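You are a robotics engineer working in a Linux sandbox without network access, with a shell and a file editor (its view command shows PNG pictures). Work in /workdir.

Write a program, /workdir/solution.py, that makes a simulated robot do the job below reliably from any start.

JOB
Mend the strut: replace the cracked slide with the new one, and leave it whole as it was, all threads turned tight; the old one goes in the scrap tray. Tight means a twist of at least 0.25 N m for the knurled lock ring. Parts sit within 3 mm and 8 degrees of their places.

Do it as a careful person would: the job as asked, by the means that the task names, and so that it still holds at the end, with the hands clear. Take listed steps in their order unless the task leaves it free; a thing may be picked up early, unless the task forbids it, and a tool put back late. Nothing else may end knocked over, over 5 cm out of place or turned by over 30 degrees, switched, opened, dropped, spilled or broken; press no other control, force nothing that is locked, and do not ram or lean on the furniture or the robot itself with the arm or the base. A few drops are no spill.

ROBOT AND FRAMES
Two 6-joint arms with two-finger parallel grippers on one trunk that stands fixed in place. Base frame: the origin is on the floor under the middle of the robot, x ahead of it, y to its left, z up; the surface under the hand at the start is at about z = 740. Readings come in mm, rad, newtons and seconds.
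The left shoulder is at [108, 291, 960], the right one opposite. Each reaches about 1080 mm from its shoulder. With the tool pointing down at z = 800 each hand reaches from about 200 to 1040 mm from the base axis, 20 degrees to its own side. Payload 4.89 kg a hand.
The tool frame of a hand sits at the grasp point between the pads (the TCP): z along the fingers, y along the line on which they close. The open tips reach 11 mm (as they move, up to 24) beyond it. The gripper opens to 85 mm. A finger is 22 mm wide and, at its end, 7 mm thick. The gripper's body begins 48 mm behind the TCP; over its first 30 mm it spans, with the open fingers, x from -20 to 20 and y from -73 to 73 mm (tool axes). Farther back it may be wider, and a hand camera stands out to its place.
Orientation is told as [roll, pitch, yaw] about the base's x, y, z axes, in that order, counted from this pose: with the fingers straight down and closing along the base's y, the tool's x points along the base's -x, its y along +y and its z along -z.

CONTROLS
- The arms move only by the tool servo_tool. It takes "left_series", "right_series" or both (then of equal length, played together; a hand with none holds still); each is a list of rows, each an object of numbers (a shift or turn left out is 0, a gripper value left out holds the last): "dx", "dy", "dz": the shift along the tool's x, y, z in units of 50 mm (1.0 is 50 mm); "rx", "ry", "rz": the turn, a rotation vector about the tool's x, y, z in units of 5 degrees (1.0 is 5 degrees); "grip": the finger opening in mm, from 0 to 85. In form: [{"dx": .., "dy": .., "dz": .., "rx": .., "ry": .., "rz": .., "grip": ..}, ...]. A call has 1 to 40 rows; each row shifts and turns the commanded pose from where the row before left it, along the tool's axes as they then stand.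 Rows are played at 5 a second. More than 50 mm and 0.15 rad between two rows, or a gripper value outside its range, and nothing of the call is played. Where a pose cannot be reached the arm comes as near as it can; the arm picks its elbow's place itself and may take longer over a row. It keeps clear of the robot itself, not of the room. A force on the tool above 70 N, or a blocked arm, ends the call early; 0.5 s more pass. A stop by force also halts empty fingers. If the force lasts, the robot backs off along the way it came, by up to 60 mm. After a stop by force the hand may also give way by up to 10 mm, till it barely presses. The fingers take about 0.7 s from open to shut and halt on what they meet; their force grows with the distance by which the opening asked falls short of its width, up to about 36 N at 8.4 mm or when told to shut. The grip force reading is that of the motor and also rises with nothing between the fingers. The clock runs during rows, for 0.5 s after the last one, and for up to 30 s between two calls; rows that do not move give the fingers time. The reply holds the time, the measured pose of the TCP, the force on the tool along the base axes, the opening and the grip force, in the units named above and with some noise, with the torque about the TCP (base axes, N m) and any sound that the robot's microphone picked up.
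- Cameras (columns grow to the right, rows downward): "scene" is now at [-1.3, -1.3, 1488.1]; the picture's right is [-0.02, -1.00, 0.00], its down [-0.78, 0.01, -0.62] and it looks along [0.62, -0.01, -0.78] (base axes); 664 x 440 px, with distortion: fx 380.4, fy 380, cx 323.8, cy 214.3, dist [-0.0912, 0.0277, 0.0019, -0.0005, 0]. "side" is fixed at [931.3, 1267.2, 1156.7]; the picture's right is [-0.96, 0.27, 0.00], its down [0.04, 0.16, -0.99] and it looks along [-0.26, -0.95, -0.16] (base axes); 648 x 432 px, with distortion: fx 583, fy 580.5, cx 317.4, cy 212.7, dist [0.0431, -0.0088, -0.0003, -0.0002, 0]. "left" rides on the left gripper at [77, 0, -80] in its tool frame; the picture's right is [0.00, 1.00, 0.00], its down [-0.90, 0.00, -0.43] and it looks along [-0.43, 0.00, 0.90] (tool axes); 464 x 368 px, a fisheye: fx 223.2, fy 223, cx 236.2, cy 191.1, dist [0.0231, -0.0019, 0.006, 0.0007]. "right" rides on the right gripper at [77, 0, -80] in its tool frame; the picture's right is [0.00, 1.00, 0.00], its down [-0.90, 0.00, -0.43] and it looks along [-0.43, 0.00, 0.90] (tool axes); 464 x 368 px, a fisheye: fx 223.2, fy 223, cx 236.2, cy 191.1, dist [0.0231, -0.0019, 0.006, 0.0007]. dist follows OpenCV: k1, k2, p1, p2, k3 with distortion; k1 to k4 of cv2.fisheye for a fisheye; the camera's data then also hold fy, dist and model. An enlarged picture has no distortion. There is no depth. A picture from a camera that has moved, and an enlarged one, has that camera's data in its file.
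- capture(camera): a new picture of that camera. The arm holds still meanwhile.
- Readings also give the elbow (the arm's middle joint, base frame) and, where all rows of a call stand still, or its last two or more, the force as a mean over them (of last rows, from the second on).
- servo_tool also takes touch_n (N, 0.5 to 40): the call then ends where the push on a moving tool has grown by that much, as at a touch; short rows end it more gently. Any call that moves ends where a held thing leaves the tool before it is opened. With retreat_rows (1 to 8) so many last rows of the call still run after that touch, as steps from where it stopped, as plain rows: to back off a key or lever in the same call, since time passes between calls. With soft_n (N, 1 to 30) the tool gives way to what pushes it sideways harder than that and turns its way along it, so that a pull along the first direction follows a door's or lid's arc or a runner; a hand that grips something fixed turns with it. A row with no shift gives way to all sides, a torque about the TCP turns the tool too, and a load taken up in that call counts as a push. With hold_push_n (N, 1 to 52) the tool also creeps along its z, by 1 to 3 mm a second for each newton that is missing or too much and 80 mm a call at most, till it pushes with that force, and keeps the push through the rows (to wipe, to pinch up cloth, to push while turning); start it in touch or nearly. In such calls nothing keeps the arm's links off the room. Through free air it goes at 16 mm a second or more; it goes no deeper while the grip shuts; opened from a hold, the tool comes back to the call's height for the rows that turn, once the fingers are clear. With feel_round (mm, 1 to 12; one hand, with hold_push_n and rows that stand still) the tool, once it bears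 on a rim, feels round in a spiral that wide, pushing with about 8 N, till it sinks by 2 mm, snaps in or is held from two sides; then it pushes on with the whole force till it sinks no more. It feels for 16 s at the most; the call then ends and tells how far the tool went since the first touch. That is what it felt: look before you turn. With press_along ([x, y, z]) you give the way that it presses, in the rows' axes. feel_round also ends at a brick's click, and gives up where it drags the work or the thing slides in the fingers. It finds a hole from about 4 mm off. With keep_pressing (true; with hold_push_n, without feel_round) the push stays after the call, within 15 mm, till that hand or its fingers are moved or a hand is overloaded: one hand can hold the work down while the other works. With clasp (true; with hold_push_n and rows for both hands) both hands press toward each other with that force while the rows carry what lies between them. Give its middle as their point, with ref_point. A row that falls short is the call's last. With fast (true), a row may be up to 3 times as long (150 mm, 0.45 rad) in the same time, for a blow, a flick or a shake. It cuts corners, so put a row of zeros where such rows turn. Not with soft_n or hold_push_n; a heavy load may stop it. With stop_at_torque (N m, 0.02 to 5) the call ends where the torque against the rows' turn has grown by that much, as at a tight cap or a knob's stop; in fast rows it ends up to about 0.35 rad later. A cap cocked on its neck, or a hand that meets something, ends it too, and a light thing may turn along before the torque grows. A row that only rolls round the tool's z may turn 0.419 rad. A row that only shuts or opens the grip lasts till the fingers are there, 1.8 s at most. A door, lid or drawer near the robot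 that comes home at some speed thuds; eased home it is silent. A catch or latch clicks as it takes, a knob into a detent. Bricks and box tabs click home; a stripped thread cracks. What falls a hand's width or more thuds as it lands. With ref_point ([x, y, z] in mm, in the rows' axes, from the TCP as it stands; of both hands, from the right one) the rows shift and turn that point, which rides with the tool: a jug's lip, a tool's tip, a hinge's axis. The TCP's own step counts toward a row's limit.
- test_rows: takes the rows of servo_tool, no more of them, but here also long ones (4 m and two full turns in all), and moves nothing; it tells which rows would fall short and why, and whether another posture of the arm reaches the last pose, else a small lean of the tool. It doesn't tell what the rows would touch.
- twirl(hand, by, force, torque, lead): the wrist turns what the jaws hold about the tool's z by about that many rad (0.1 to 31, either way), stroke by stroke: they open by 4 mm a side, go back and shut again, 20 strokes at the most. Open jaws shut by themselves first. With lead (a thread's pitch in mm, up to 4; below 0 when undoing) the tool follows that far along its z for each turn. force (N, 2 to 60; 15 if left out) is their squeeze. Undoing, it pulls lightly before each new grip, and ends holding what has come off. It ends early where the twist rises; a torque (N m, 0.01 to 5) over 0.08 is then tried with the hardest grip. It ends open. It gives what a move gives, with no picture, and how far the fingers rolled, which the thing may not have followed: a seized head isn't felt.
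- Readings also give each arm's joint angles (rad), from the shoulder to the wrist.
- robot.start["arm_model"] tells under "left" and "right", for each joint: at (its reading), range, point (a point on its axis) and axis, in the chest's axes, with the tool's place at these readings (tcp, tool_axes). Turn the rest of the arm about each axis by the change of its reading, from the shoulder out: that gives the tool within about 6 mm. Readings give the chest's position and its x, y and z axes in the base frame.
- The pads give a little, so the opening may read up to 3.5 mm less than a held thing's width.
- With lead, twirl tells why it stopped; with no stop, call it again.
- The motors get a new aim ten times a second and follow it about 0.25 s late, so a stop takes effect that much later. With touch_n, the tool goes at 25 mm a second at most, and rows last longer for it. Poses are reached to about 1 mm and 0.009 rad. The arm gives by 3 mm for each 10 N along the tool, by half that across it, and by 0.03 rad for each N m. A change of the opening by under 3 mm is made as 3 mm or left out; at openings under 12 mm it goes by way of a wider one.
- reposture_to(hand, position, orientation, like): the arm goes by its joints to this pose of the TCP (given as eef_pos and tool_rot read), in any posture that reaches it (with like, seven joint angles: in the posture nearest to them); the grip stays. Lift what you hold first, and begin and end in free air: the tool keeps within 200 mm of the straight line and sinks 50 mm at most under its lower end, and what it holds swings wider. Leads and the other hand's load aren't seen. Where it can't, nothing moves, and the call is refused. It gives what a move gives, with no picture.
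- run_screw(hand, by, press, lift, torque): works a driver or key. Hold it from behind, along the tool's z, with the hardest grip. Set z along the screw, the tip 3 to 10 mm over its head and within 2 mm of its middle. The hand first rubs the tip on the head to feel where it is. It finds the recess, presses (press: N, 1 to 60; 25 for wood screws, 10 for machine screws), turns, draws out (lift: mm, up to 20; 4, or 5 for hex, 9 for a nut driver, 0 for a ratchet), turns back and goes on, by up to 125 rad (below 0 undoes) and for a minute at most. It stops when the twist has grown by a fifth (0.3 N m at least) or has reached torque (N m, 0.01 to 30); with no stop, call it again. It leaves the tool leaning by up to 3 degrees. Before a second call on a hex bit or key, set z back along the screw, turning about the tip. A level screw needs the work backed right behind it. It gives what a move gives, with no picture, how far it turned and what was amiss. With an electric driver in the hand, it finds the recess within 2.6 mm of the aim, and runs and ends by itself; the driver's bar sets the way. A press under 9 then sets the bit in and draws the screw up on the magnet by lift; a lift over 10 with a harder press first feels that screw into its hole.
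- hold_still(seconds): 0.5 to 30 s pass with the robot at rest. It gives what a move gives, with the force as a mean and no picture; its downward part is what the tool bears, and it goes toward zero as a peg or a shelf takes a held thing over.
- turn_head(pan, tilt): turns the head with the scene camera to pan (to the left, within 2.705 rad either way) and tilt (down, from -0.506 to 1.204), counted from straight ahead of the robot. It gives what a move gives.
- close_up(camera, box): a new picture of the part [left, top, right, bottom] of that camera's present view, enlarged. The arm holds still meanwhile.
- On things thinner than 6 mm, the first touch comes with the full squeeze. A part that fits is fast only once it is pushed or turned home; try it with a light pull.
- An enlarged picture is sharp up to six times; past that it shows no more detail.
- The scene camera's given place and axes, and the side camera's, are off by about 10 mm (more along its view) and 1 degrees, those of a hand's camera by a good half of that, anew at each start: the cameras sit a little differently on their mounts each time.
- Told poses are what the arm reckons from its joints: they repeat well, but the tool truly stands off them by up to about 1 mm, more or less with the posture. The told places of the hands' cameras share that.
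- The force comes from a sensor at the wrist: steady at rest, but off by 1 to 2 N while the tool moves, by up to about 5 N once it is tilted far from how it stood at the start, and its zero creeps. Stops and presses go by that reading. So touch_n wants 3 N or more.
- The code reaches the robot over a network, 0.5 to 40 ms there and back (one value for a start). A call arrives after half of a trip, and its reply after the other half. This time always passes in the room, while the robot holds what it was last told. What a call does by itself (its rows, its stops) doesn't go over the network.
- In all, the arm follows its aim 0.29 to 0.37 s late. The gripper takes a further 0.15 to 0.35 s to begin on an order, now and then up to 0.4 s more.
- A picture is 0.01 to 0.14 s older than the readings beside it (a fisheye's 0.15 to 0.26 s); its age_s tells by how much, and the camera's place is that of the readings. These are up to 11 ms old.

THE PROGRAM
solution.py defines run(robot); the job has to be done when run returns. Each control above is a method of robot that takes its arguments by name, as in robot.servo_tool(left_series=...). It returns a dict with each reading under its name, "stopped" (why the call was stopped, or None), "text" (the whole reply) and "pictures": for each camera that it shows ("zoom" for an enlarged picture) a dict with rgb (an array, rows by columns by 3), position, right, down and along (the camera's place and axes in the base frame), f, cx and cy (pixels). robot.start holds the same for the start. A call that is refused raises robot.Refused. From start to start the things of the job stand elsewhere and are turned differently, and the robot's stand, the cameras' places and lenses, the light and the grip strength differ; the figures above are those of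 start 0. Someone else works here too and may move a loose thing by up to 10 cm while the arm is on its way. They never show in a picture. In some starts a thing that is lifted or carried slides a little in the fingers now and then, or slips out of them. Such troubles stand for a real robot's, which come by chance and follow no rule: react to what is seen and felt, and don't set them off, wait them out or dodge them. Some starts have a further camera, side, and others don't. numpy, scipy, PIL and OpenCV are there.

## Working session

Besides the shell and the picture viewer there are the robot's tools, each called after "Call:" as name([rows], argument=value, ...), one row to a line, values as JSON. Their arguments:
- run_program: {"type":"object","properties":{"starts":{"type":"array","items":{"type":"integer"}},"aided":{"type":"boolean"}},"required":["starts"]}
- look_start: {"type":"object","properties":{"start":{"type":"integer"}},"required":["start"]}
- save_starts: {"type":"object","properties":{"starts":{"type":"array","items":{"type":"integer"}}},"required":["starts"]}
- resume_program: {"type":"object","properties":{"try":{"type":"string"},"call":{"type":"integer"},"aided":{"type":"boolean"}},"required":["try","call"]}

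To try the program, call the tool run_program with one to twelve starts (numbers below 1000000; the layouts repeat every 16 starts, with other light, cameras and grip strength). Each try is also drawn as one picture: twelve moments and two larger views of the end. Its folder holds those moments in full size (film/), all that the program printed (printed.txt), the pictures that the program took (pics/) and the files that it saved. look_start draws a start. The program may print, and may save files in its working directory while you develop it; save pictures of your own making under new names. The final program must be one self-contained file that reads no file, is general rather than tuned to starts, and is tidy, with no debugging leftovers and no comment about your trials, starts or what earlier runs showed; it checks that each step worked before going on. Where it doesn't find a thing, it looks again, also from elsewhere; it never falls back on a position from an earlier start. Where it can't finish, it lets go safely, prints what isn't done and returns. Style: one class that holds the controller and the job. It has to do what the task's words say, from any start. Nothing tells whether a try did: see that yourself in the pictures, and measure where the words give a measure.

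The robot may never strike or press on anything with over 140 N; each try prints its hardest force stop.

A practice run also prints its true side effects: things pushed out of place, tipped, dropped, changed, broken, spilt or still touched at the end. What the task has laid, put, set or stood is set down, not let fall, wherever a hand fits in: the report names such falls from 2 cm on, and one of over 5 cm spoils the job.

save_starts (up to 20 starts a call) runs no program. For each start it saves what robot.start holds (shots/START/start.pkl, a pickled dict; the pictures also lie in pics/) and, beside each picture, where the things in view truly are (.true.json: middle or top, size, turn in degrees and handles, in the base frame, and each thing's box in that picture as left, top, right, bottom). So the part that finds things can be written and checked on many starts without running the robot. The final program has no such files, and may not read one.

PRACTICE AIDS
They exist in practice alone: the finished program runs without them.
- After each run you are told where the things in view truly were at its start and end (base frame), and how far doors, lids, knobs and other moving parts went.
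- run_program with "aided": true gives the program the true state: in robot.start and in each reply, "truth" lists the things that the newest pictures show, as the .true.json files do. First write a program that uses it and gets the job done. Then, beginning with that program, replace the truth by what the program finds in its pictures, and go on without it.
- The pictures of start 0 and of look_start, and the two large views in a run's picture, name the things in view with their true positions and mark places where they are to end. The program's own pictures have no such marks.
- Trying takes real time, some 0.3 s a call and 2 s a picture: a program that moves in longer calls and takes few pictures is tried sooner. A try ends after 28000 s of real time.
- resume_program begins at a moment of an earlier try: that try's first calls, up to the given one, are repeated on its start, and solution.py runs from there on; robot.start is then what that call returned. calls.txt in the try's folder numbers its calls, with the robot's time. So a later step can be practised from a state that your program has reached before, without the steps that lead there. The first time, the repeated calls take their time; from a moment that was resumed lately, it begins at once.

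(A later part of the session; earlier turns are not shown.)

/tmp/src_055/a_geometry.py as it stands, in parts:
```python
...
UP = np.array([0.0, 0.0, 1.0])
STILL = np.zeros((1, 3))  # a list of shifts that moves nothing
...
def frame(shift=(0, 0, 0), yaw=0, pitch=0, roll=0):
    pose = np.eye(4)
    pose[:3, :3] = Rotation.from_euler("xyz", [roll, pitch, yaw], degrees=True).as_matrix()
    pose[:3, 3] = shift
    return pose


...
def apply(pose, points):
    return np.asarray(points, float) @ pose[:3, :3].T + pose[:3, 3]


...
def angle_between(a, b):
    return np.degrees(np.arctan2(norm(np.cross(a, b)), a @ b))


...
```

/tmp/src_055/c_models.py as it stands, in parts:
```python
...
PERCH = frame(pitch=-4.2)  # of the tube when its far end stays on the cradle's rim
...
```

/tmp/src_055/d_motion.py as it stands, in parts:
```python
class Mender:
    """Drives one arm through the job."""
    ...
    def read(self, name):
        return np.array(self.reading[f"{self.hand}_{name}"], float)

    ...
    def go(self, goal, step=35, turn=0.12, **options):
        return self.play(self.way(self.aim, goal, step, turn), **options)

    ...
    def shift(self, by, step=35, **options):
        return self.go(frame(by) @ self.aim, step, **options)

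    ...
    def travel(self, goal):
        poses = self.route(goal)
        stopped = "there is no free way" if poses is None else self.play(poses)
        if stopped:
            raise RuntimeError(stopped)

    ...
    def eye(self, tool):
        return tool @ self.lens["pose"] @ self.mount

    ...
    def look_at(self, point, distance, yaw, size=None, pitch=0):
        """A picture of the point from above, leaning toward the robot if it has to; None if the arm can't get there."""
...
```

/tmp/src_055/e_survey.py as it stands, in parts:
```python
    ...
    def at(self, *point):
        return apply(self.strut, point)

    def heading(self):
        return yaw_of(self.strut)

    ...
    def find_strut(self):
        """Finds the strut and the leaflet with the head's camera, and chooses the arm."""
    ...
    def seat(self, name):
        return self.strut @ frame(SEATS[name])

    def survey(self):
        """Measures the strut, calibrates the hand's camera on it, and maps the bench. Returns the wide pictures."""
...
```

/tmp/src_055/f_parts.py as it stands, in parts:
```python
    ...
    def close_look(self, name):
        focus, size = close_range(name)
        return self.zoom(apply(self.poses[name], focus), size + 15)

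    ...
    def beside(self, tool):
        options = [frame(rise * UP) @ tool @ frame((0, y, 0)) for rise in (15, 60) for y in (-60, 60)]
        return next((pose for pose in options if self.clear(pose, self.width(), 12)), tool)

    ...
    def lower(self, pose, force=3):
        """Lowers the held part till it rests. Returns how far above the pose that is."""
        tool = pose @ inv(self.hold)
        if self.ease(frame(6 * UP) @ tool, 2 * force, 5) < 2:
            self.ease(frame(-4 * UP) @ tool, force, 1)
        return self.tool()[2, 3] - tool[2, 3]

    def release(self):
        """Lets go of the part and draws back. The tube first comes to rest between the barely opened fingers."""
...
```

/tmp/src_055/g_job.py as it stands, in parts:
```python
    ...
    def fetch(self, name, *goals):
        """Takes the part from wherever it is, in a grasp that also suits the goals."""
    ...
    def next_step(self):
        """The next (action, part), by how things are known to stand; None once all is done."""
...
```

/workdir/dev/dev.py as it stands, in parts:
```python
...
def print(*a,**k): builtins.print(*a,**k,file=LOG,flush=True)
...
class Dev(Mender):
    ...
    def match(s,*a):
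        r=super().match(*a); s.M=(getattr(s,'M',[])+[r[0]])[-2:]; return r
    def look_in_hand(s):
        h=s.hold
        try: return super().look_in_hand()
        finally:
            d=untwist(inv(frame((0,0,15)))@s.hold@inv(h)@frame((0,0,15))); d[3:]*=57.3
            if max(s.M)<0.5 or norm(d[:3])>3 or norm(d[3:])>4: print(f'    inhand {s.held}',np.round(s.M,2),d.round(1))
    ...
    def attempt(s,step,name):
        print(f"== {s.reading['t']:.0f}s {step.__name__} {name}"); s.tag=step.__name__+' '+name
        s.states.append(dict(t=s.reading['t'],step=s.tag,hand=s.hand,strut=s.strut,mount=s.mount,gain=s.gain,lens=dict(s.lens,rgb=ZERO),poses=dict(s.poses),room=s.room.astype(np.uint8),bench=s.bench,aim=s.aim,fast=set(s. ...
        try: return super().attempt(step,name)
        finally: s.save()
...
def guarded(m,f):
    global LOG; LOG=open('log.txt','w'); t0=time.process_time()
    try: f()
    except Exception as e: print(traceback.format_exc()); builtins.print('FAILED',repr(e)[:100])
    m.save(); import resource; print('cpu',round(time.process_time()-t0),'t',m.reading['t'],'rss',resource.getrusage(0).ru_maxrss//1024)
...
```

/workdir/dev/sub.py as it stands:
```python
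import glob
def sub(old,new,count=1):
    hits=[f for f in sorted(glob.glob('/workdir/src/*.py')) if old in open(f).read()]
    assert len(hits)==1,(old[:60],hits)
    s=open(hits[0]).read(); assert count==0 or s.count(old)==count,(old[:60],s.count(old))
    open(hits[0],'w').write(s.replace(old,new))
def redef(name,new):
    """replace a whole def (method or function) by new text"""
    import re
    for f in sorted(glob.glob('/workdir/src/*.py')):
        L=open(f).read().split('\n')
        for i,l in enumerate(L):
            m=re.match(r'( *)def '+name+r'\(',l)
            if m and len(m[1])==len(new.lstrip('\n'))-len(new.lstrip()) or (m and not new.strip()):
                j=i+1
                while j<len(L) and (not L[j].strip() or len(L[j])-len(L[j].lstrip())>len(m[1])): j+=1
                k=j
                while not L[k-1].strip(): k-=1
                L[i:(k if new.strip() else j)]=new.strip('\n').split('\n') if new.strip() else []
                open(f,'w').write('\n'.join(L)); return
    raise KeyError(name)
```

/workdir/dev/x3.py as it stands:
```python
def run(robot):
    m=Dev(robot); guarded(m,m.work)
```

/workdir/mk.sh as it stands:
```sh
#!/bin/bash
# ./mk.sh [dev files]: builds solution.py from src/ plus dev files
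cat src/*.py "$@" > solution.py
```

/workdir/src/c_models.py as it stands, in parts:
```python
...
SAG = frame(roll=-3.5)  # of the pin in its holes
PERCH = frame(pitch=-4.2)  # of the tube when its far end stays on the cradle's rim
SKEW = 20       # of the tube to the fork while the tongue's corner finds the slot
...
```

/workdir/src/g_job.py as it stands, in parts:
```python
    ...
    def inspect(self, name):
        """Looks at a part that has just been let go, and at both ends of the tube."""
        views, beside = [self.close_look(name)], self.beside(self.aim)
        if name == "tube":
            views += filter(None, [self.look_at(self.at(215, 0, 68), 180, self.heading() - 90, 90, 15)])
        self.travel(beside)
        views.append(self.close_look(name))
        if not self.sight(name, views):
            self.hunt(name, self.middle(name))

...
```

View /workdir/view/m.png

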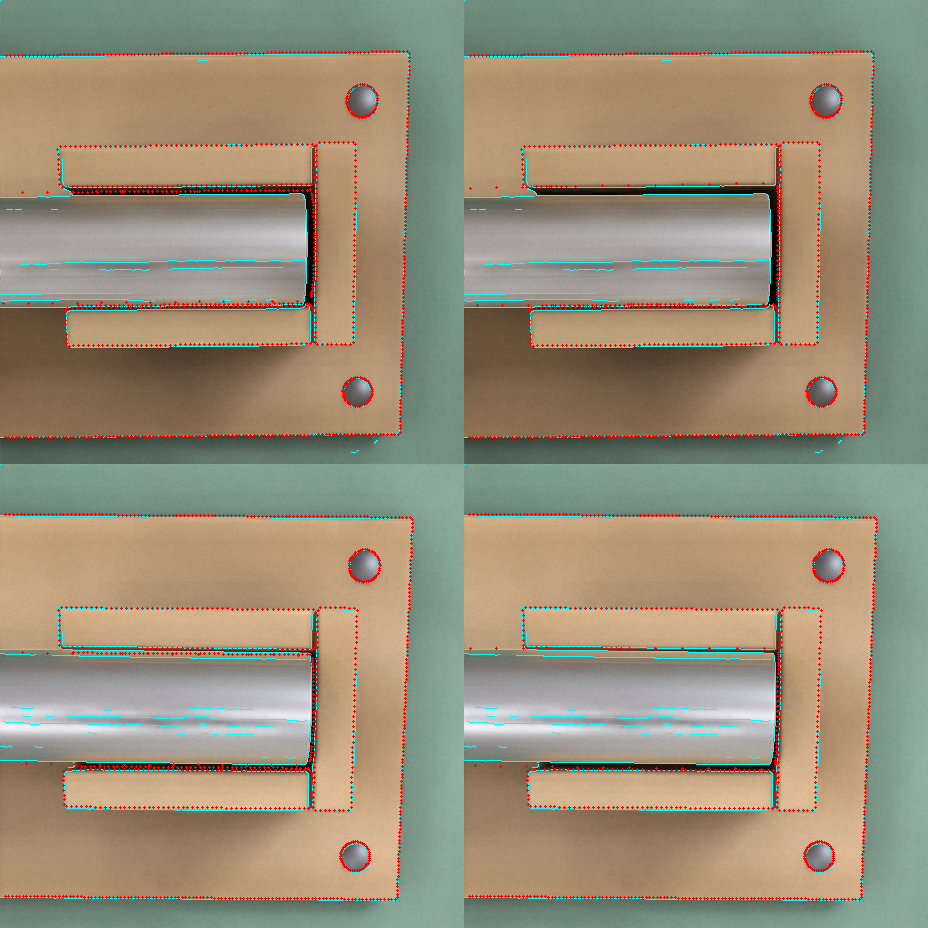

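```bash
cd /workdir && cat > dev/x8.py <<'EOF'
def run(robot):
    m=Dev(robot)
    def f():
        m.find_strut(); m.survey(); m.tag='x'
        m.poses['new slide']=frame(m.T['new slide']['centre'],m.T['new slide']['yaw']+180)@frame((-13.7,0,-15))
        while (step:=m.next_step())[1]!='tube': m.attempt(*step)
        S=m.seat('tube'); m.draw_off=lambda n:m.shift(17*UP,3)
        for k,du in enumerate((4,-1.5,3,-1)):
            m.tag='get'; m.fetch('tube')
            m.look_in_hand(); goal=S@frame((du,0,0))
            m.go(frame(17*UP)@goal@inv(m.hold),2); m.force_zero=m.read('ft_force'); h=m.lower(goal); m.release()
            m.tag=f'case{k}'
            vs=[m.close_look('tube')]; beside=m.beside(m.aim)
            far=[m.look_at(m.at(215,0,68),d,m.heading()-90,90,p) for d,p in ((180,15),(200,-10),(220,-22))]
            m.travel(beside); vs.append(m.close_look('tube'))
            t=m.T['brace tube']; print('CASE',k,du,round(h,1),apply(inv(m.strut),t['centre']).round(1),t['tilt'])
            for v in far:
                if not v: print('   none'); continue
                out=[]
                for V in ([vs[0],v,vs[1]],[v]):
                    for g in (S,S@PERCH,frame(m.strut[:3,0]*2.5)@S@PERCH):
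                        sc,p=Mender.match(m,'tube',V,[g],STILL,(0,0,0),None,[0.6,0.6,0.4,0.02,0.005,0.01],1); out.append(f'{sc:.2f} u{(inv(S)@p)[0,3]:.1f}')
                    out.append('|')
                print('   view',round(angle_between(v['pose'][:3,3]-m.at(215,0,68),UP)),*out)
            z=apply(inv(m.strut),t['centre'])[2]
            m.poses['tube']=goal@(PERCH if z>71 else np.eye(4))
    guarded(m,f)
EOF
./mk.sh dev/dev.py dev/x8.py
```

```text
(no output)
```

Call:
run_program(starts=[77,79,66,69], aided=true)

```text
start 77: the program ran to its end; ended at 414 s after 249 calls; force stops 0; side effects: none; picture: runs/056_start77/film.png
truly, at the start (base frame, mm): new slide middle [1057.0, -206.0, 755.0], turned 110.0 degrees; brace tube middle [854.0, -245.0, 808.0], turned -180.0 degrees; brace pin middle [760.0, -234.0, 808.0], turned -180.0 degrees; spacer sleeve middle [730.0, -245.0, 833.0], turned -180.0 degrees; strap collar middle [720.0, -245.0, 851.0], turned -180.0 degrees; knurled lock ring middle [730.0, -245.0, 866.0], turned -180.0 degrees; eye cap middle [730.0, -245.0, 907.0], turned -180.0 degrees; cracked slide middle [744.0, -245.0, 807.0], turned -180.0 degrees; scrap tray top [456.0, -253.0, 744.0], turned 178.0 degrees; scrap tray middle [456.0, -253.0, 755.0], turned 178.0 degrees; set screw box middle [440.0, -520.0, 762.0], turned 177.0 degrees
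truly, at the end (base frame, mm): new slide middle [1057.0, -206.0, 755.0], turned 110.0 degrees; brace tube middle [853.0, -245.0, 808.0], turned -180.0 degrees; brace pin middle [701.0, -144.0, 747.0], turned -179.0 degrees; spacer sleeve middle [638.0, -146.0, 751.0], turned 179.0 degrees; strap collar middle [841.0, -94.0, 747.0], turned -180.0 degrees; knurled lock ring middle [768.0, -94.0, 748.0], turned -143.0 degrees; eye cap middle [667.0, -86.0, 767.0], turned -179.0 degrees; cracked slide middle [743.0, -245.0, 807.0], turned 179.0 degrees; scrap tray top [456.0, -253.0, 744.0], turned 178.0 degrees; strut leaflet middle [810.0, -451.0, 873.0], turned -168.0 degrees; scrap tray middle [456.0, -253.0, 755.0], turned 178.0 degrees; seam tape roll middle [1180.0, -510.0, 746.0], turned 90.0 degrees

start 79: the program ran to its end; ended at 423 s after 251 calls; force stops 0; side effects: none; picture: runs/056_start79/film.png
truly, at the start (base frame, mm): new slide middle [1014.0, 488.0, 755.0], turned -83.0 degrees; brace tube middle [777.0, 218.0, 808.0], turned -135.0 degrees; brace pin middle [703.0, 159.0, 808.0], turned -135.0 degrees; spacer sleeve middle [689.0, 131.0, 833.0], turned -135.0 degrees; strap collar middle [682.0, 124.0, 851.0], turned -135.0 degrees; knurled lock ring middle [689.0, 131.0, 866.0], turned -135.0 degrees; eye cap middle [689.0, 131.0, 907.0], turned -135.0 degrees; cracked slide middle [699.0, 140.0, 807.0], turned -135.0 degrees; scrap tray top [479.0, 95.0, 744.0], turned -137.0 degrees; set screw box middle [679.0, -269.0, 762.0], turned -138.0 degrees; scrap tray middle [479.0, 95.0, 755.0], turned -137.0 degrees; strut leaflet middle [866.0, -11.0, 873.0], turned -130.0 degrees
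truly, at the end (base frame, mm): new slide middle [1014.0, 488.0, 755.0], turned -83.0 degrees; brace tube middle [776.0, 219.0, 808.0], turned -135.0 degrees; brace pin middle [612.0, 195.0, 747.0], turned -135.0 degrees; spacer sleeve middle [581.0, 166.0, 751.0], turned -135.0 degrees; strap collar middle [659.0, 317.0, 747.0], turned -135.0 degrees; knurled lock ring middle [610.0, 269.0, 748.0], turned 9.0 degrees; eye cap middle [532.0, 200.0, 767.0], turned -135.0 degrees; cracked slide middle [699.0, 141.0, 807.0], turned -135.0 degrees; scrap tray top [479.0, 95.0, 744.0], turned -137.0 degrees; strut leaflet middle [866.0, -11.0, 873.0], turned -130.0 degrees; scrap tray middle [479.0, 95.0, 755.0], turned -137.0 degrees; seam tape roll middle [1195.0, 262.0, 746.0], turned 135.0 degrees

start 66: the program ran to its end; ended at 450 s after 254 calls; force stops 0; side effects: none; picture: runs/056_start66/film.png
truly, at the start (base frame, mm): new slide middle [875.0, -104.0, 755.0], turned -95.0 degrees; brace tube middle [854.0, -245.0, 808.0], turned 180.0 degrees; brace pin middle [760.0, -234.0, 808.0], turned -180.0 degrees; spacer sleeve middle [730.0, -245.0, 833.0], turned 180.0 degrees; strap collar middle [720.0, -245.0, 851.0], turned 180.0 degrees; knurled lock ring middle [730.0, -245.0, 866.0], turned -180.0 degrees; eye cap middle [730.0, -245.0, 907.0], turned -180.0 degrees; cracked slide middle [744.0, -245.0, 807.0], turned 180.0 degrees; scrap tray top [428.0, -293.0, 744.0], turned -144.0 degrees; strut leaflet middle [758.0, -428.0, 873.0], turned -179.0 degrees; set screw box middle [440.0, -520.0, 762.0], turned 177.0 degrees
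truly, at the end (base frame, mm): new slide middle [875.0, -104.0, 755.0], turned -95.0 degrees; brace tube middle [853.0, -245.0, 808.0], turned 180.0 degrees; brace pin middle [716.0, -121.0, 747.0], turned 91.0 degrees; spacer sleeve middle [639.0, -145.0, 751.0], turned -180.0 degrees; strap collar middle [725.0, -171.0, 747.0], turned -146.0 degrees; knurled lock ring middle [770.0, -92.0, 748.0], turned -108.0 degrees; eye cap middle [669.0, -84.0, 767.0], turned -180.0 degrees; cracked slide middle [743.0, -245.0, 807.0], turned -179.0 degrees; scrap tray top [428.0, -293.0, 744.0], turned -144.0 degrees; strut leaflet middle [758.0, -428.0, 873.0], turned -179.0 degrees; scrap tray middle [428.0, -293.0, 755.0], turned -144.0 degrees

start 69: the program ran to its end; ended at 431 s after 251 calls; force stops 0; side effects: none; picture: runs/056_start69/film.png
truly, at the start (base frame, mm): new slide middle [1047.0, 408.0, 755.0], turned -136.0 degrees; brace tube middle [848.0, 218.0, 808.0], turned -135.0 degrees; brace pin middle [774.0, 159.0, 808.0], turned -135.0 degrees; spacer sleeve middle [760.0, 131.0, 833.0], turned -135.0 degrees; strap collar middle [753.0, 124.0, 851.0], turned -135.0 degrees; knurled lock ring middle [760.0, 131.0, 866.0], turned -135.0 degrees; eye cap middle [760.0, 131.0, 907.0], turned -135.0 degrees; cracked slide middle [770.0, 140.0, 807.0], turned -135.0 degrees; scrap tray top [622.0, -11.0, 744.0], turned -112.0 degrees; scrap tray middle [622.0, -11.0, 755.0], turned -112.0 degrees; set screw box middle [750.0, -269.0, 762.0], turned -138.0 degrees
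truly, at the end (base frame, mm): new slide middle [1047.0, 408.0, 755.0], turned -136.0 degrees; brace tube middle [847.0, 219.0, 808.0], turned -135.0 degrees; brace pin middle [668.0, 182.0, 747.0], turned -135.0 degrees; spacer sleeve middle [624.0, 138.0, 751.0], turned -135.0 degrees; strap collar middle [730.0, 317.0, 747.0], turned -135.0 degrees; knurled lock ring middle [680.0, 269.0, 748.0], turned -27.0 degrees; eye cap middle [602.0, 201.0, 767.0], turned -135.0 degrees; cracked slide middle [770.0, 141.0, 807.0], turned -135.0 degrees; scrap tray top [622.0, -11.0, 744.0], turned -112.0 degrees; strut leaflet middle [1002.0, 69.0, 873.0], turned -131.0 degrees; scrap tray middle [622.0, -11.0, 755.0], turned -112.0 degrees
```

```bash
cd /workdir && for s in 77 79 66 69; do echo "## $s"; grep -E "CASE|   view|   none|Error" runs/056_start$s/log.txt | cut -c1-150; done
```

```text
## 77
CASE 0 4 4.9 [128.8  -0.6  74.9] 4
   view 1 0.31 u-1.7 0.36 u-1.0 0.60 u4.5 | 0.18 u0.0 0.31 u0.6 0.63 u4.4 |
   view 25 0.29 u-1.7 0.42 u-1.0 0.72 u4.3 | 0.09 u0.1 0.39 u-0.0 0.89 u3.9 |
   view 36 0.31 u-1.6 0.30 u-0.9 0.42 u3.5 | 0.23 u0.4 0.18 u0.1 0.24 u3.0 |
CASE 1 -1.5 2.2 [123.8   0.4  67.9] 0
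   view 1 0.69 u-0.9 0.58 u-0.8 0.45 u0.6 | 0.94 u-0.8 0.85 u0.5 0.84 u0.6 |
   view 25 0.68 u-1.1 0.43 u-0.5 0.33 u2.8 | 0.92 u-0.9 0.14 u1.5 0.39 u2.6 |
   view 36 0.67 u-1.1 0.41 u-0.6 0.29 u2.6 | 0.91 u-0.8 0.08 u0.0 0.27 u2.6 |
CASE 2 3 7.7 [124.8   0.4  67.9] 0
   view 1 0.68 u0.7 0.47 u-0.7 0.64 u1.3 | 0.84 u0.7 0.87 u0.5 0.90 u1.2 |
   view 25 0.61 u-0.7 0.47 u-0.7 0.52 u1.6 | 0.77 u-0.2 0.32 u1.4 0.39 u2.1 |
   view 36 0.71 u0.8 0.43 u-0.7 0.49 u1.5 | 0.85 u0.7 0.23 u-0.5 0.24 u2.8 |
CASE 3 -1 13.0 [123.8   0.4  67.9] 0
   view 1 0.70 u-0.3 0.58 u-0.4 0.64 u0.5 | 0.84 u-0.3 0.92 u0.5 0.90 u0.6 |
   view 25 0.69 u-0.3 0.50 u0.3 0.49 u0.4 | 0.82 u-0.5 0.10 u0.9 0.38 u2.7 |
   view 36 0.70 u-0.2 0.50 u-1.8 0.48 u0.4 | 0.83 u-0.0 0.09 u-0.0 0.24 u2.9 |
## 79
CASE 0 4 5.2 [128.9  -0.7  74.9] 4
   view 1 0.29 u-1.5 0.43 u-0.8 0.72 u5.1 | 0.25 u-0.0 0.43 u-0.0 0.95 u5.1 |
   view 24 0.28 u-0.5 0.41 u-0.8 0.68 u4.9 | 0.16 u-0.0 0.36 u-0.0 0.81 u4.8 |
   view 36 0.32 u-0.4 0.42 u-0.9 0.70 u4.9 | 0.27 u-0.2 0.42 u0.0 0.94 u4.6 |
CASE 1 -1.5 1.1 [123.3  -0.7  67.9] 0
   view 1 0.68 u-0.6 0.62 u-0.3 0.62 u-0.2 | 0.97 u-0.4 0.84 u-0.3 0.91 u0.9 |
   view 24 0.66 u-0.7 0.58 u-0.5 0.56 u-0.3 | 0.87 u-0.7 0.68 u-0.5 0.64 u0.6 |
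   view 36 0.66 u-0.7 0.51 u-0.5 0.49 u-0.3 | 0.95 u-0.6 0.43 u-0.5 0.43 u0.7 |
CASE 2 3 4.7 [127.5  -0.7  74.9] 4
   view 1 0.38 u1.8 0.50 u1.5 0.70 u3.6 | 0.22 u-0.0 0.36 u0.0 0.86 u3.6 |
   view 24 0.40 u1.7 0.50 u1.5 0.70 u3.5 | 0.09 u-0.0 0.32 u0.0 0.85 u3.5 |
   view 36 0.54 u2.9 0.66 u2.9 0.70 u3.4 | 0.27 u0.8 0.90 u2.9 0.95 u3.0 |
CASE 3 -1 3.1 [124.    0.   67.9] 0
   view 1 0.68 u-0.0 0.60 u0.1 0.59 u0.3 | 0.95 u-0.0 0.85 u-0.1 0.89 u0.8 |
   view 25 0.64 u-0.3 0.54 u-0.0 0.55 u0.4 | 0.87 u-0.3 0.65 u-0.3 0.59 u0.6 |
   view 36 0.64 u-0.4 0.48 u-0.1 0.51 u0.4 | 0.98 u-0.4 0.44 u-0.3 0.39 u0.6 |
## 66
CASE 0 4 4.6 [128.7  -0.9  74.9] 4
   view 1 0.27 u-1.3 0.41 u-0.8 0.51 u3.6 | 0.16 u0.0 0.24 u0.6 0.19 u2.5 |
   view 25 0.25 u-1.3 0.40 u-0.8 0.70 u5.3 | 0.19 u-0.1 0.38 u-0.0 0.91 u4.9 |
   view 36 0.28 u-1.3 0.40 u-0.8 0.70 u5.4 | 0.12 u0.1 0.41 u-0.0 0.89 u5.0 |
CASE 1 -1.5 1.1 [123.7   1.1  67.9] 0
   view 1 0.71 u0.2 0.65 u0.7 0.65 u0.8 | 0.97 u0.2 0.86 u0.0 0.86 u0.8 |
   view 25 0.68 u0.2 0.45 u-1.3 0.39 u2.7 | 0.93 u0.1 0.10 u-0.0 0.40 u2.5 |
   view 35 0.68 u0.2 0.44 u-1.2 0.42 u0.9 | 0.91 u0.2 0.11 u-0.2 0.22 u2.7 |
CASE 2 3 5.4 [126.7   0.1  74.9] 4
   view 1 0.43 u1.6 0.51 u1.3 0.71 u3.4 | 0.30 u0.0 0.43 u-0.0 0.93 u3.4 |
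   view 24 0.40 u1.5 0.50 u1.3 0.70 u3.3 | 0.22 u0.2 0.78 u2.6 0.86 u3.2 |
   view 35 0.41 u1.5 0.50 u1.3 0.70 u3.3 | 0.20 u-0.0 0.79 u2.7 0.86 u3.2 |
CASE 3 -1 0.9 [122.7   0.1  67.9] 0
   view 1 0.72 u-0.6 0.59 u-0.4 0.51 u0.5 | 0.97 u-0.5 0.82 u0.5 0.81 u0.6 |
   view 24 0.69 u-0.6 0.45 u-0.3 0.35 u2.7 | 0.84 u-0.4 0.12 u-0.0 0.41 u2.8 |
   view 36 0.69 u-0.6 0.44 u-0.2 0.31 u2.3 | 0.93 u-0.3 0.07 u-0.0 0.18 u2.7 |
## 69
CASE 0 4 3.9 [127.9  -2.5  75.2] 4
   view 12 0.26 u-1.2 0.37 u-1.5 0.65 u5.0 | 0.28 u0.2 0.41 u-0.0 0.92 u4.8 |
   view 24 0.25 u0.7 0.35 u-1.5 0.46 u3.4 | 0.21 u0.8 0.33 u-0.0 0.37 u2.5 |
   view 36 0.26 u0.8 0.35 u-1.5 0.47 u3.4 | 0.19 u0.7 0.39 u-0.0 0.40 u2.5 |
CASE 1 -1.5 1.7 [122.2  -1.1  68.2] 0
   view 11 0.68 u-0.7 0.53 u-0.4 0.50 u-0.2 | 0.93 u-0.2 0.85 u-1.3 0.55 u4.3 |
   view 24 0.62 u-0.7 0.58 u-0.2 0.57 u-0.2 | 0.96 u-0.2 0.66 u-0.2 0.65 u0.8 |
   view 36 0.60 u-0.7 0.52 u-0.2 0.51 u-0.1 | 0.96 u-0.1 0.39 u-0.1 0.41 u0.9 |
CASE 2 3 4.0 [127.2  -1.8  75.2] 4
   view 11 0.44 u2.6 0.40 u-1.2 0.70 u3.7 | 0.29 u0.2 0.40 u-0.0 0.92 u3.6 |
   view 24 0.39 u2.0 0.49 u2.0 0.66 u3.7 | 0.22 u0.8 0.35 u0.0 0.82 u3.7 |
   view 36 0.40 u2.0 0.51 u2.0 0.69 u3.8 | 0.31 u0.9 0.40 u-0.0 0.87 u3.8 |
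CASE 3 -1 0.5 [122.9  -0.4  68.2] 1
   view 12 0.69 u-0.3 0.61 u-1.6 0.49 u0.3 | 0.94 u0.1 0.84 u-1.6 0.50 u4.2 |
   view 25 0.65 u-0.2 0.56 u0.2 0.55 u0.3 | 0.88 u0.0 0.64 u0.1 0.57 u0.9 |
   view 36 0.62 u-0.4 0.52 u0.0 0.52 u0.3 | 0.95 u-0.5 0.40 u0.2 0.49 u0.5 |
```

```bash
cd /workdir && cat > /tmp/e8.py <<'EOF'
exec(open('dev/sub.py').read())
sub('''PERCH = frame(pitch=-4.2)  #''','''PERCH = frame((3.8, 0, 0), pitch=-4.2)  #''')
sub('''self.at(215, 0, 68), 180, self.heading() - 90, 90, 15)''','''self.at(215, 0, 68), 220, self.heading() - 90, 90, -22)''')
EOF
python3 /tmp/e8.py; ./mk.sh dev/dev.py dev/x3.py
```

```text
(no output)
```

Call:
run_program(starts=[86,87,88,89,90,91,92,93,94,95], aided=true)

```text
start 86: the program ran to its end; ended at 840 s after 436 calls; force stops 0; side effects: none; picture: runs/057_start86/film.png
truly, at the start (base frame, mm): new slide middle [773.0, 666.0, 755.0], turned -138.0 degrees; brace tube middle [777.0, 431.0, 808.0], turned -135.0 degrees; brace pin middle [703.0, 372.0, 808.0], turned -135.0 degrees; spacer sleeve middle [689.0, 343.0, 833.0], turned -135.0 degrees; strap collar middle [682.0, 336.0, 851.0], turned -135.0 degrees; knurled lock ring middle [689.0, 343.0, 866.0], turned -135.0 degrees; eye cap middle [689.0, 343.0, 907.0], turned -135.0 degrees; cracked slide middle [699.0, 353.0, 807.0], turned -135.0 degrees; scrap tray top [607.0, 189.0, 744.0], turned -145.0 degrees
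truly, at the end (base frame, mm): new slide middle [700.0, 352.0, 807.0], turned -137.0 degrees; brace tube middle [778.0, 430.0, 808.0], turned -135.0 degrees; brace pin middle [704.0, 370.0, 808.0], turned -134.0 degrees; spacer sleeve middle [689.0, 344.0, 833.0], turned -135.0 degrees; strap collar middle [682.0, 336.0, 851.0], turned -135.0 degrees; knurled lock ring middle [689.0, 343.0, 866.0], turned -37.0 degrees; eye cap middle [689.0, 343.0, 907.0], turned -134.0 degrees; cracked slide middle [605.0, 188.0, 759.0], turned -135.0 degrees; scrap tray top [607.0, 189.0, 744.0], turned -145.0 degrees; scrap tray middle [607.0, 189.0, 755.0], turned -145.0 degrees; set screw box middle [679.0, -57.0, 762.0], turned -138.0 degrees; strut leaflet middle [945.0, 298.0, 873.0], turned -139.0 degrees

start 87: the program ran to its end; ended at 836 s after 453 calls; force stops 0; side effects: none; picture: runs/057_start87/film.png
truly, at the start (base frame, mm): new slide middle [1059.0, 521.0, 755.0], turned 177.0 degrees; brace tube middle [848.0, 289.0, 808.0], turned -135.0 degrees; brace pin middle [774.0, 230.0, 808.0], turned -135.0 degrees; spacer sleeve middle [760.0, 202.0, 833.0], turned -135.0 degrees; strap collar middle [753.0, 194.0, 851.0], turned -135.0 degrees; knurled lock ring middle [760.0, 202.0, 866.0], turned -135.0 degrees; eye cap middle [760.0, 202.0, 907.0], turned -135.0 degrees; cracked slide middle [770.0, 211.0, 807.0], turned -135.0 degrees; scrap tray top [585.0, 108.0, 744.0], turned -135.0 degrees
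truly, at the end (base frame, mm): new slide middle [769.0, 211.0, 807.0], turned -135.0 degrees; brace tube middle [847.0, 289.0, 808.0], turned -135.0 degrees; brace pin middle [773.0, 229.0, 808.0], turned -134.0 degrees; spacer sleeve middle [760.0, 202.0, 833.0], turned -134.0 degrees; strap collar middle [753.0, 195.0, 851.0], turned -135.0 degrees; knurled lock ring middle [760.0, 202.0, 866.0], turned -36.0 degrees; eye cap middle [760.0, 202.0, 907.0], turned -134.0 degrees; cracked slide middle [584.0, 109.0, 759.0], turned -135.0 degrees; scrap tray top [585.0, 108.0, 744.0], turned -135.0 degrees; scrap tray middle [585.0, 108.0, 755.0], turned -135.0 degrees; set screw box middle [750.0, -198.0, 762.0], turned -138.0 degrees; strut leaflet middle [979.0, 128.0, 873.0], turned -127.0 degrees

start 88: the program ran to its end; ended at 860 s after 435 calls; force stops 0; side effects: none; picture: runs/057_start88/film.png
truly, at the start (base frame, mm): new slide middle [1052.0, -302.0, 755.0], turned 21.0 degrees; brace tube middle [854.0, -345.0, 808.0], turned -180.0 degrees; brace pin middle [760.0, -334.0, 808.0], turned -180.0 degrees; spacer sleeve middle [730.0, -345.0, 833.0], turned -180.0 degrees; strap collar middle [720.0, -345.0, 851.0], turned -180.0 degrees; knurled lock ring middle [730.0, -345.0, 866.0], turned -180.0 degrees; eye cap middle [730.0, -345.0, 907.0], turned -180.0 degrees; cracked slide middle [744.0, -345.0, 807.0], turned -180.0 degrees; scrap tray top [493.0, -437.0, 744.0], turned -140.0 degrees; scrap tray middle [493.0, -437.0, 755.0], turned -140.0 degrees; set screw box middle [440.0, -620.0, 762.0], turned 177.0 degrees
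truly, at the end (base frame, mm): new slide middle [743.0, -346.0, 807.0], turned 178.0 degrees; brace tube middle [854.0, -346.0, 808.0], turned -180.0 degrees; brace pin middle [760.0, -335.0, 808.0], turned -180.0 degrees; spacer sleeve middle [731.0, -345.0, 833.0], turned -180.0 degrees; strap collar middle [720.0, -344.0, 851.0], turned 179.0 degrees; knurled lock ring middle [730.0, -345.0, 866.0], turned -151.0 degrees; eye cap middle [730.0, -345.0, 907.0], turned -180.0 degrees; cracked slide middle [493.0, -435.0, 759.0], turned 180.0 degrees; scrap tray top [493.0, -437.0, 744.0], turned -140.0 degrees; scrap tray middle [493.0, -437.0, 755.0], turned -140.0 degrees; set screw box middle [440.0, -620.0, 762.0], turned 177.0 degrees; strut leaflet middle [849.0, -595.0, 873.0], turned -179.0 degrees

start 89: the program ran to its end; ended at 830 s after 443 calls; force stops 0; side effects: none; picture: runs/057_start89/film.png
truly, at the start (base frame, mm): new slide middle [886.0, 484.0, 755.0], turned 31.0 degrees; brace tube middle [777.0, 218.0, 808.0], turned -135.0 degrees; brace pin middle [703.0, 159.0, 808.0], turned -135.0 degrees; spacer sleeve middle [689.0, 131.0, 833.0], turned -135.0 degrees; strap collar middle [682.0, 124.0, 851.0], turned -135.0 degrees; knurled lock ring middle [689.0, 131.0, 866.0], turned -135.0 degrees; eye cap middle [689.0, 131.0, 907.0], turned -135.0 degrees; cracked slide middle [699.0, 140.0, 807.0], turned -135.0 degrees; scrap tray top [459.0, -78.0, 744.0], turned -132.0 degrees; scrap tray middle [459.0, -78.0, 755.0], turned -132.0 degrees; set screw box middle [679.0, -269.0, 762.0], turned -138.0 degrees
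truly, at the end (base frame, mm): new slide middle [699.0, 139.0, 807.0], turned -137.0 degrees; brace tube middle [778.0, 217.0, 808.0], turned -135.0 degrees; brace pin middle [704.0, 158.0, 808.0], turned -134.0 degrees; spacer sleeve middle [690.0, 131.0, 833.0], turned -135.0 degrees; strap collar middle [682.0, 123.0, 851.0], turned -135.0 degrees; knurled lock ring middle [689.0, 131.0, 866.0], turned 12.0 degrees; eye cap middle [689.0, 131.0, 907.0], turned -135.0 degrees; cracked slide middle [459.0, -78.0, 759.0], turned -135.0 degrees; scrap tray top [459.0, -78.0, 744.0], turned -132.0 degrees; scrap tray middle [459.0, -78.0, 755.0], turned -132.0 degrees; set screw box middle [679.0, -269.0, 762.0], turned -138.0 degrees

start 90: the program ran to its end; ended at 834 s after 444 calls; force stops 0; side effects: none; picture: runs/057_start90/film.png
truly, at the start (base frame, mm): new slide middle [943.0, -53.0, 755.0], turned -153.0 degrees; brace tube middle [804.0, -195.0, 808.0], turned 180.0 degrees; brace pin middle [710.0, -184.0, 808.0], turned -180.0 degrees; spacer sleeve middle [680.0, -195.0, 833.0], turned 180.0 degrees; strap collar middle [670.0, -195.0, 851.0], turned 180.0 degrees; knurled lock ring middle [680.0, -195.0, 866.0], turned -180.0 degrees; eye cap middle [680.0, -195.0, 907.0], turned -180.0 degrees; cracked slide middle [694.0, -195.0, 807.0], turned 180.0 degrees; scrap tray top [381.0, -78.0, 744.0], turned 161.0 degrees; strut leaflet middle [684.0, -399.0, 873.0], turned -176.0 degrees; scrap tray middle [381.0, -78.0, 755.0], turned 161.0 degrees; set screw box middle [390.0, -470.0, 762.0], turned 177.0 degrees
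truly, at the end (base frame, mm): new slide middle [693.0, -196.0, 807.0], turned 178.0 degrees; brace tube middle [804.0, -195.0, 808.0], turned -179.0 degrees; brace pin middle [710.0, -185.0, 808.0], turned -180.0 degrees; spacer sleeve middle [680.0, -195.0, 833.0], turned -180.0 degrees; strap collar middle [670.0, -195.0, 851.0], turned 180.0 degrees; knurled lock ring middle [680.0, -195.0, 866.0], turned -155.0 degrees; eye cap middle [680.0, -195.0, 907.0], turned -180.0 degrees; cracked slide middle [379.0, -78.0, 759.0], turned 180.0 degrees; scrap tray top [381.0, -78.0, 744.0], turned 161.0 degrees; scrap tray middle [381.0, -78.0, 755.0], turned 161.0 degrees; set screw box middle [390.0, -470.0, 762.0], turned 177.0 degrees; strut leaflet middle [684.0, -399.0, 873.0], turned -176.0 degrees

start 91: the program ran to its end; ended at 838 s after 447 calls; force stops 0; side effects: none; picture: runs/057_start91/film.png
truly, at the start (base frame, mm): new slide middle [751.0, -274.0, 755.0], turned 117.0 degrees; brace tube middle [804.0, -195.0, 808.0], turned -180.0 degrees; brace pin middle [710.0, -184.0, 808.0], turned -180.0 degrees; spacer sleeve middle [680.0, -195.0, 833.0], turned -180.0 degrees; strap collar middle [670.0, -195.0, 851.0], turned -180.0 degrees; knurled lock ring middle [680.0, -195.0, 866.0], turned -180.0 degrees; eye cap middle [680.0, -195.0, 907.0], turned -180.0 degrees; cracked slide middle [694.0, -195.0, 807.0], turned -180.0 degrees; scrap tray top [416.0, -183.0, 744.0], turned -158.0 degrees; set screw box middle [390.0, -470.0, 762.0], turned 177.0 degrees; scrap tray middle [416.0, -183.0, 755.0], turned -158.0 degrees
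truly, at the end (base frame, mm): new slide middle [693.0, -196.0, 807.0], turned 178.0 degrees; brace tube middle [804.0, -196.0, 808.0], turned -180.0 degrees; brace pin middle [709.0, -185.0, 808.0], turned -180.0 degrees; spacer sleeve middle [681.0, -195.0, 833.0], turned 177.0 degrees; strap collar middle [669.0, -194.0, 851.0], turned 180.0 degrees; knurled lock ring middle [680.0, -195.0, 866.0], turned -115.0 degrees; eye cap middle [680.0, -195.0, 907.0], turned -179.0 degrees; cracked slide middle [417.0, -184.0, 759.0], turned 180.0 degrees; scrap tray top [416.0, -183.0, 744.0], turned -158.0 degrees; scrap tray middle [416.0, -183.0, 755.0], turned -158.0 degrees; set screw box middle [390.0, -470.0, 762.0], turned 177.0 degrees; strut leaflet middle [789.0, -435.0, 873.0], turned 179.0 degrees

start 92: the program ran to its end; ended at 828 s after 428 calls; force stops 0; side effects: none; picture: runs/057_start92/film.png
truly, at the start (base frame, mm): new slide middle [813.0, 390.0, 755.0], turned 49.0 degrees; brace tube middle [777.0, 218.0, 808.0], turned -135.0 degrees; brace pin middle [703.0, 159.0, 808.0], turned -135.0 degrees; spacer sleeve middle [689.0, 131.0, 833.0], turned -135.0 degrees; strap collar middle [682.0, 124.0, 851.0], turned -135.0 degrees; knurled lock ring middle [689.0, 131.0, 866.0], turned -135.0 degrees; eye cap middle [689.0, 131.0, 907.0], turned -135.0 degrees; cracked slide middle [699.0, 140.0, 807.0], turned -135.0 degrees; scrap tray top [490.0, 33.0, 744.0], turned -151.0 degrees; scrap tray middle [490.0, 33.0, 755.0], turned -151.0 degrees
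truly, at the end (base frame, mm): new slide middle [699.0, 139.0, 807.0], turned -137.0 degrees; brace tube middle [777.0, 217.0, 808.0], turned -135.0 degrees; brace pin middle [703.0, 158.0, 808.0], turned -134.0 degrees; spacer sleeve middle [690.0, 131.0, 833.0], turned -135.0 degrees; strap collar middle [683.0, 124.0, 851.0], turned -135.0 degrees; knurled lock ring middle [689.0, 131.0, 866.0], turned -2.0 degrees; eye cap middle [689.0, 131.0, 907.0], turned -134.0 degrees; cracked slide middle [489.0, 32.0, 759.0], turned -136.0 degrees; scrap tray top [490.0, 33.0, 744.0], turned -151.0 degrees; scrap tray middle [490.0, 33.0, 755.0], turned -151.0 degrees; set screw box middle [679.0, -269.0, 762.0], turned -138.0 degrees; strut leaflet middle [885.0, 34.0, 873.0], turned -131.0 degrees

start 93: the program ran to its end; ended at 594 s after 281 calls; force stops 0; side effects: none; picture: runs/057_start93/film.png
truly, at the start (base frame, mm): new slide middle [1057.0, -206.0, 755.0], turned 110.0 degrees; brace tube middle [854.0, -245.0, 808.0], turned -180.0 degrees; brace pin middle [760.0, -234.0, 808.0], turned -180.0 degrees; spacer sleeve middle [730.0, -245.0, 833.0], turned -180.0 degrees; strap collar middle [720.0, -245.0, 851.0], turned -180.0 degrees; knurled lock ring middle [730.0, -245.0, 866.0], turned -180.0 degrees; eye cap middle [730.0, -245.0, 907.0], turned -180.0 degrees; cracked slide middle [744.0, -245.0, 807.0], turned -180.0 degrees; scrap tray top [456.0, -253.0, 744.0], turned 178.0 degrees; set screw box middle [440.0, -520.0, 762.0], turned 177.0 degrees; scrap tray middle [456.0, -253.0, 755.0], turned 178.0 degrees
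truly, at the end (base frame, mm): new slide middle [1063.0, -246.0, 755.0], turned 86.0 degrees; brace tube middle [854.0, -151.0, 753.0], turned 180.0 degrees; brace pin middle [701.0, -143.0, 747.0], turned -180.0 degrees; spacer sleeve middle [637.0, -143.0, 751.0], turned 180.0 degrees; strap collar middle [840.0, -92.0, 747.0], turned -180.0 degrees; knurled lock ring middle [772.0, -91.0, 748.0], turned -109.0 degrees; eye cap middle [669.0, -83.0, 767.0], turned -180.0 degrees; cracked slide middle [456.0, -253.0, 759.0], turned -180.0 degrees; scrap tray top [456.0, -253.0, 744.0], turned 178.0 degrees; strut leaflet middle [810.0, -451.0, 873.0], turned -168.0 degrees; piping strip middle [1300.0, -315.0, 762.0], turned -180.0 degrees; seam tape roll middle [1180.0, -510.0, 746.0], turned 90.0 degrees; piping strip middle [1300.0, -143.0, 762.0], turned -180.0 degrees; piping strip middle [1344.0, -315.0, 762.0], turned -180.0 degrees; piping strip middle [1344.0, -143.0, 762.0], turned -180.0 degrees; thread cone middle [1340.0, -519.0, 813.0], turned 137.0 degrees
FAILED RuntimeError('too many tries with the new slide')

start 94: the program ran to its end; ended at 795 s after 416 calls; force stops 0; side effects: none; picture: runs/057_start94/film.png
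truly, at the start (base frame, mm): new slide middle [993.0, 499.0, 755.0], turned 26.0 degrees; brace tube middle [777.0, 289.0, 808.0], turned -135.0 degrees; brace pin middle [703.0, 230.0, 808.0], turned -135.0 degrees; spacer sleeve middle [689.0, 202.0, 833.0], turned -135.0 degrees; strap collar middle [682.0, 194.0, 851.0], turned -135.0 degrees; knurled lock ring middle [689.0, 202.0, 866.0], turned -135.0 degrees; eye cap middle [689.0, 202.0, 907.0], turned -135.0 degrees; cracked slide middle [699.0, 211.0, 807.0], turned -135.0 degrees; scrap tray top [492.0, 32.0, 744.0], turned -148.0 degrees; set screw box middle [679.0, -198.0, 762.0], turned -138.0 degrees; scrap tray middle [492.0, 32.0, 755.0], turned -148.0 degrees
truly, at the end (base frame, mm): new slide middle [700.0, 210.0, 807.0], turned -137.0 degrees; brace tube middle [778.0, 288.0, 808.0], turned -135.0 degrees; brace pin middle [703.0, 230.0, 808.0], turned -135.0 degrees; spacer sleeve middle [690.0, 202.0, 833.0], turned -136.0 degrees; strap collar middle [682.0, 195.0, 851.0], turned -135.0 degrees; knurled lock ring middle [689.0, 202.0, 866.0], turned -7.0 degrees; eye cap middle [689.0, 202.0, 907.0], turned -135.0 degrees; cracked slide middle [490.0, 31.0, 759.0], turned -135.0 degrees; scrap tray top [492.0, 32.0, 744.0], turned -148.0 degrees; scrap tray middle [492.0, 32.0, 755.0], turned -148.0 degrees; set screw box middle [679.0, -198.0, 762.0], turned -138.0 degrees; strut leaflet middle [909.0, 185.0, 873.0], turned -136.0 degrees

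start 95: the program ran to its end; ended at 862 s after 457 calls; force stops 0; side effects: none; picture: runs/057_start95/film.png
truly, at the start (base frame, mm): new slide middle [1014.0, 488.0, 755.0], turned -83.0 degrees; brace tube middle [777.0, 218.0, 808.0], turned -135.0 degrees; brace pin middle [703.0, 159.0, 808.0], turned -135.0 degrees; spacer sleeve middle [689.0, 131.0, 833.0], turned -135.0 degrees; strap collar middle [682.0, 124.0, 851.0], turned -135.0 degrees; knurled lock ring middle [689.0, 131.0, 866.0], turned -135.0 degrees; eye cap middle [689.0, 131.0, 907.0], turned -135.0 degrees; cracked slide middle [699.0, 140.0, 807.0], turned -135.0 degrees; scrap tray top [479.0, 95.0, 744.0], turned -137.0 degrees; scrap tray middle [479.0, 95.0, 755.0], turned -137.0 degrees
truly, at the end (base frame, mm): new slide middle [699.0, 140.0, 807.0], turned -135.0 degrees; brace tube middle [777.0, 219.0, 808.0], turned -135.0 degrees; brace pin middle [703.0, 159.0, 808.0], turned -135.0 degrees; spacer sleeve middle [689.0, 131.0, 833.0], turned -135.0 degrees; strap collar middle [682.0, 124.0, 851.0], turned -135.0 degrees; knurled lock ring middle [689.0, 131.0, 866.0], turned 2.0 degrees; eye cap middle [689.0, 131.0, 907.0], turned -135.0 degrees; cracked slide middle [478.0, 96.0, 759.0], turned -135.0 degrees; scrap tray top [479.0, 95.0, 744.0], turned -137.0 degrees; scrap tray middle [479.0, 95.0, 755.0], turned -137.0 degrees; strut leaflet middle [866.0, -11.0, 873.0], turned -130.0 degrees; set screw box middle [679.0, -269.0, 762.0], turned -138.0 degrees
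```

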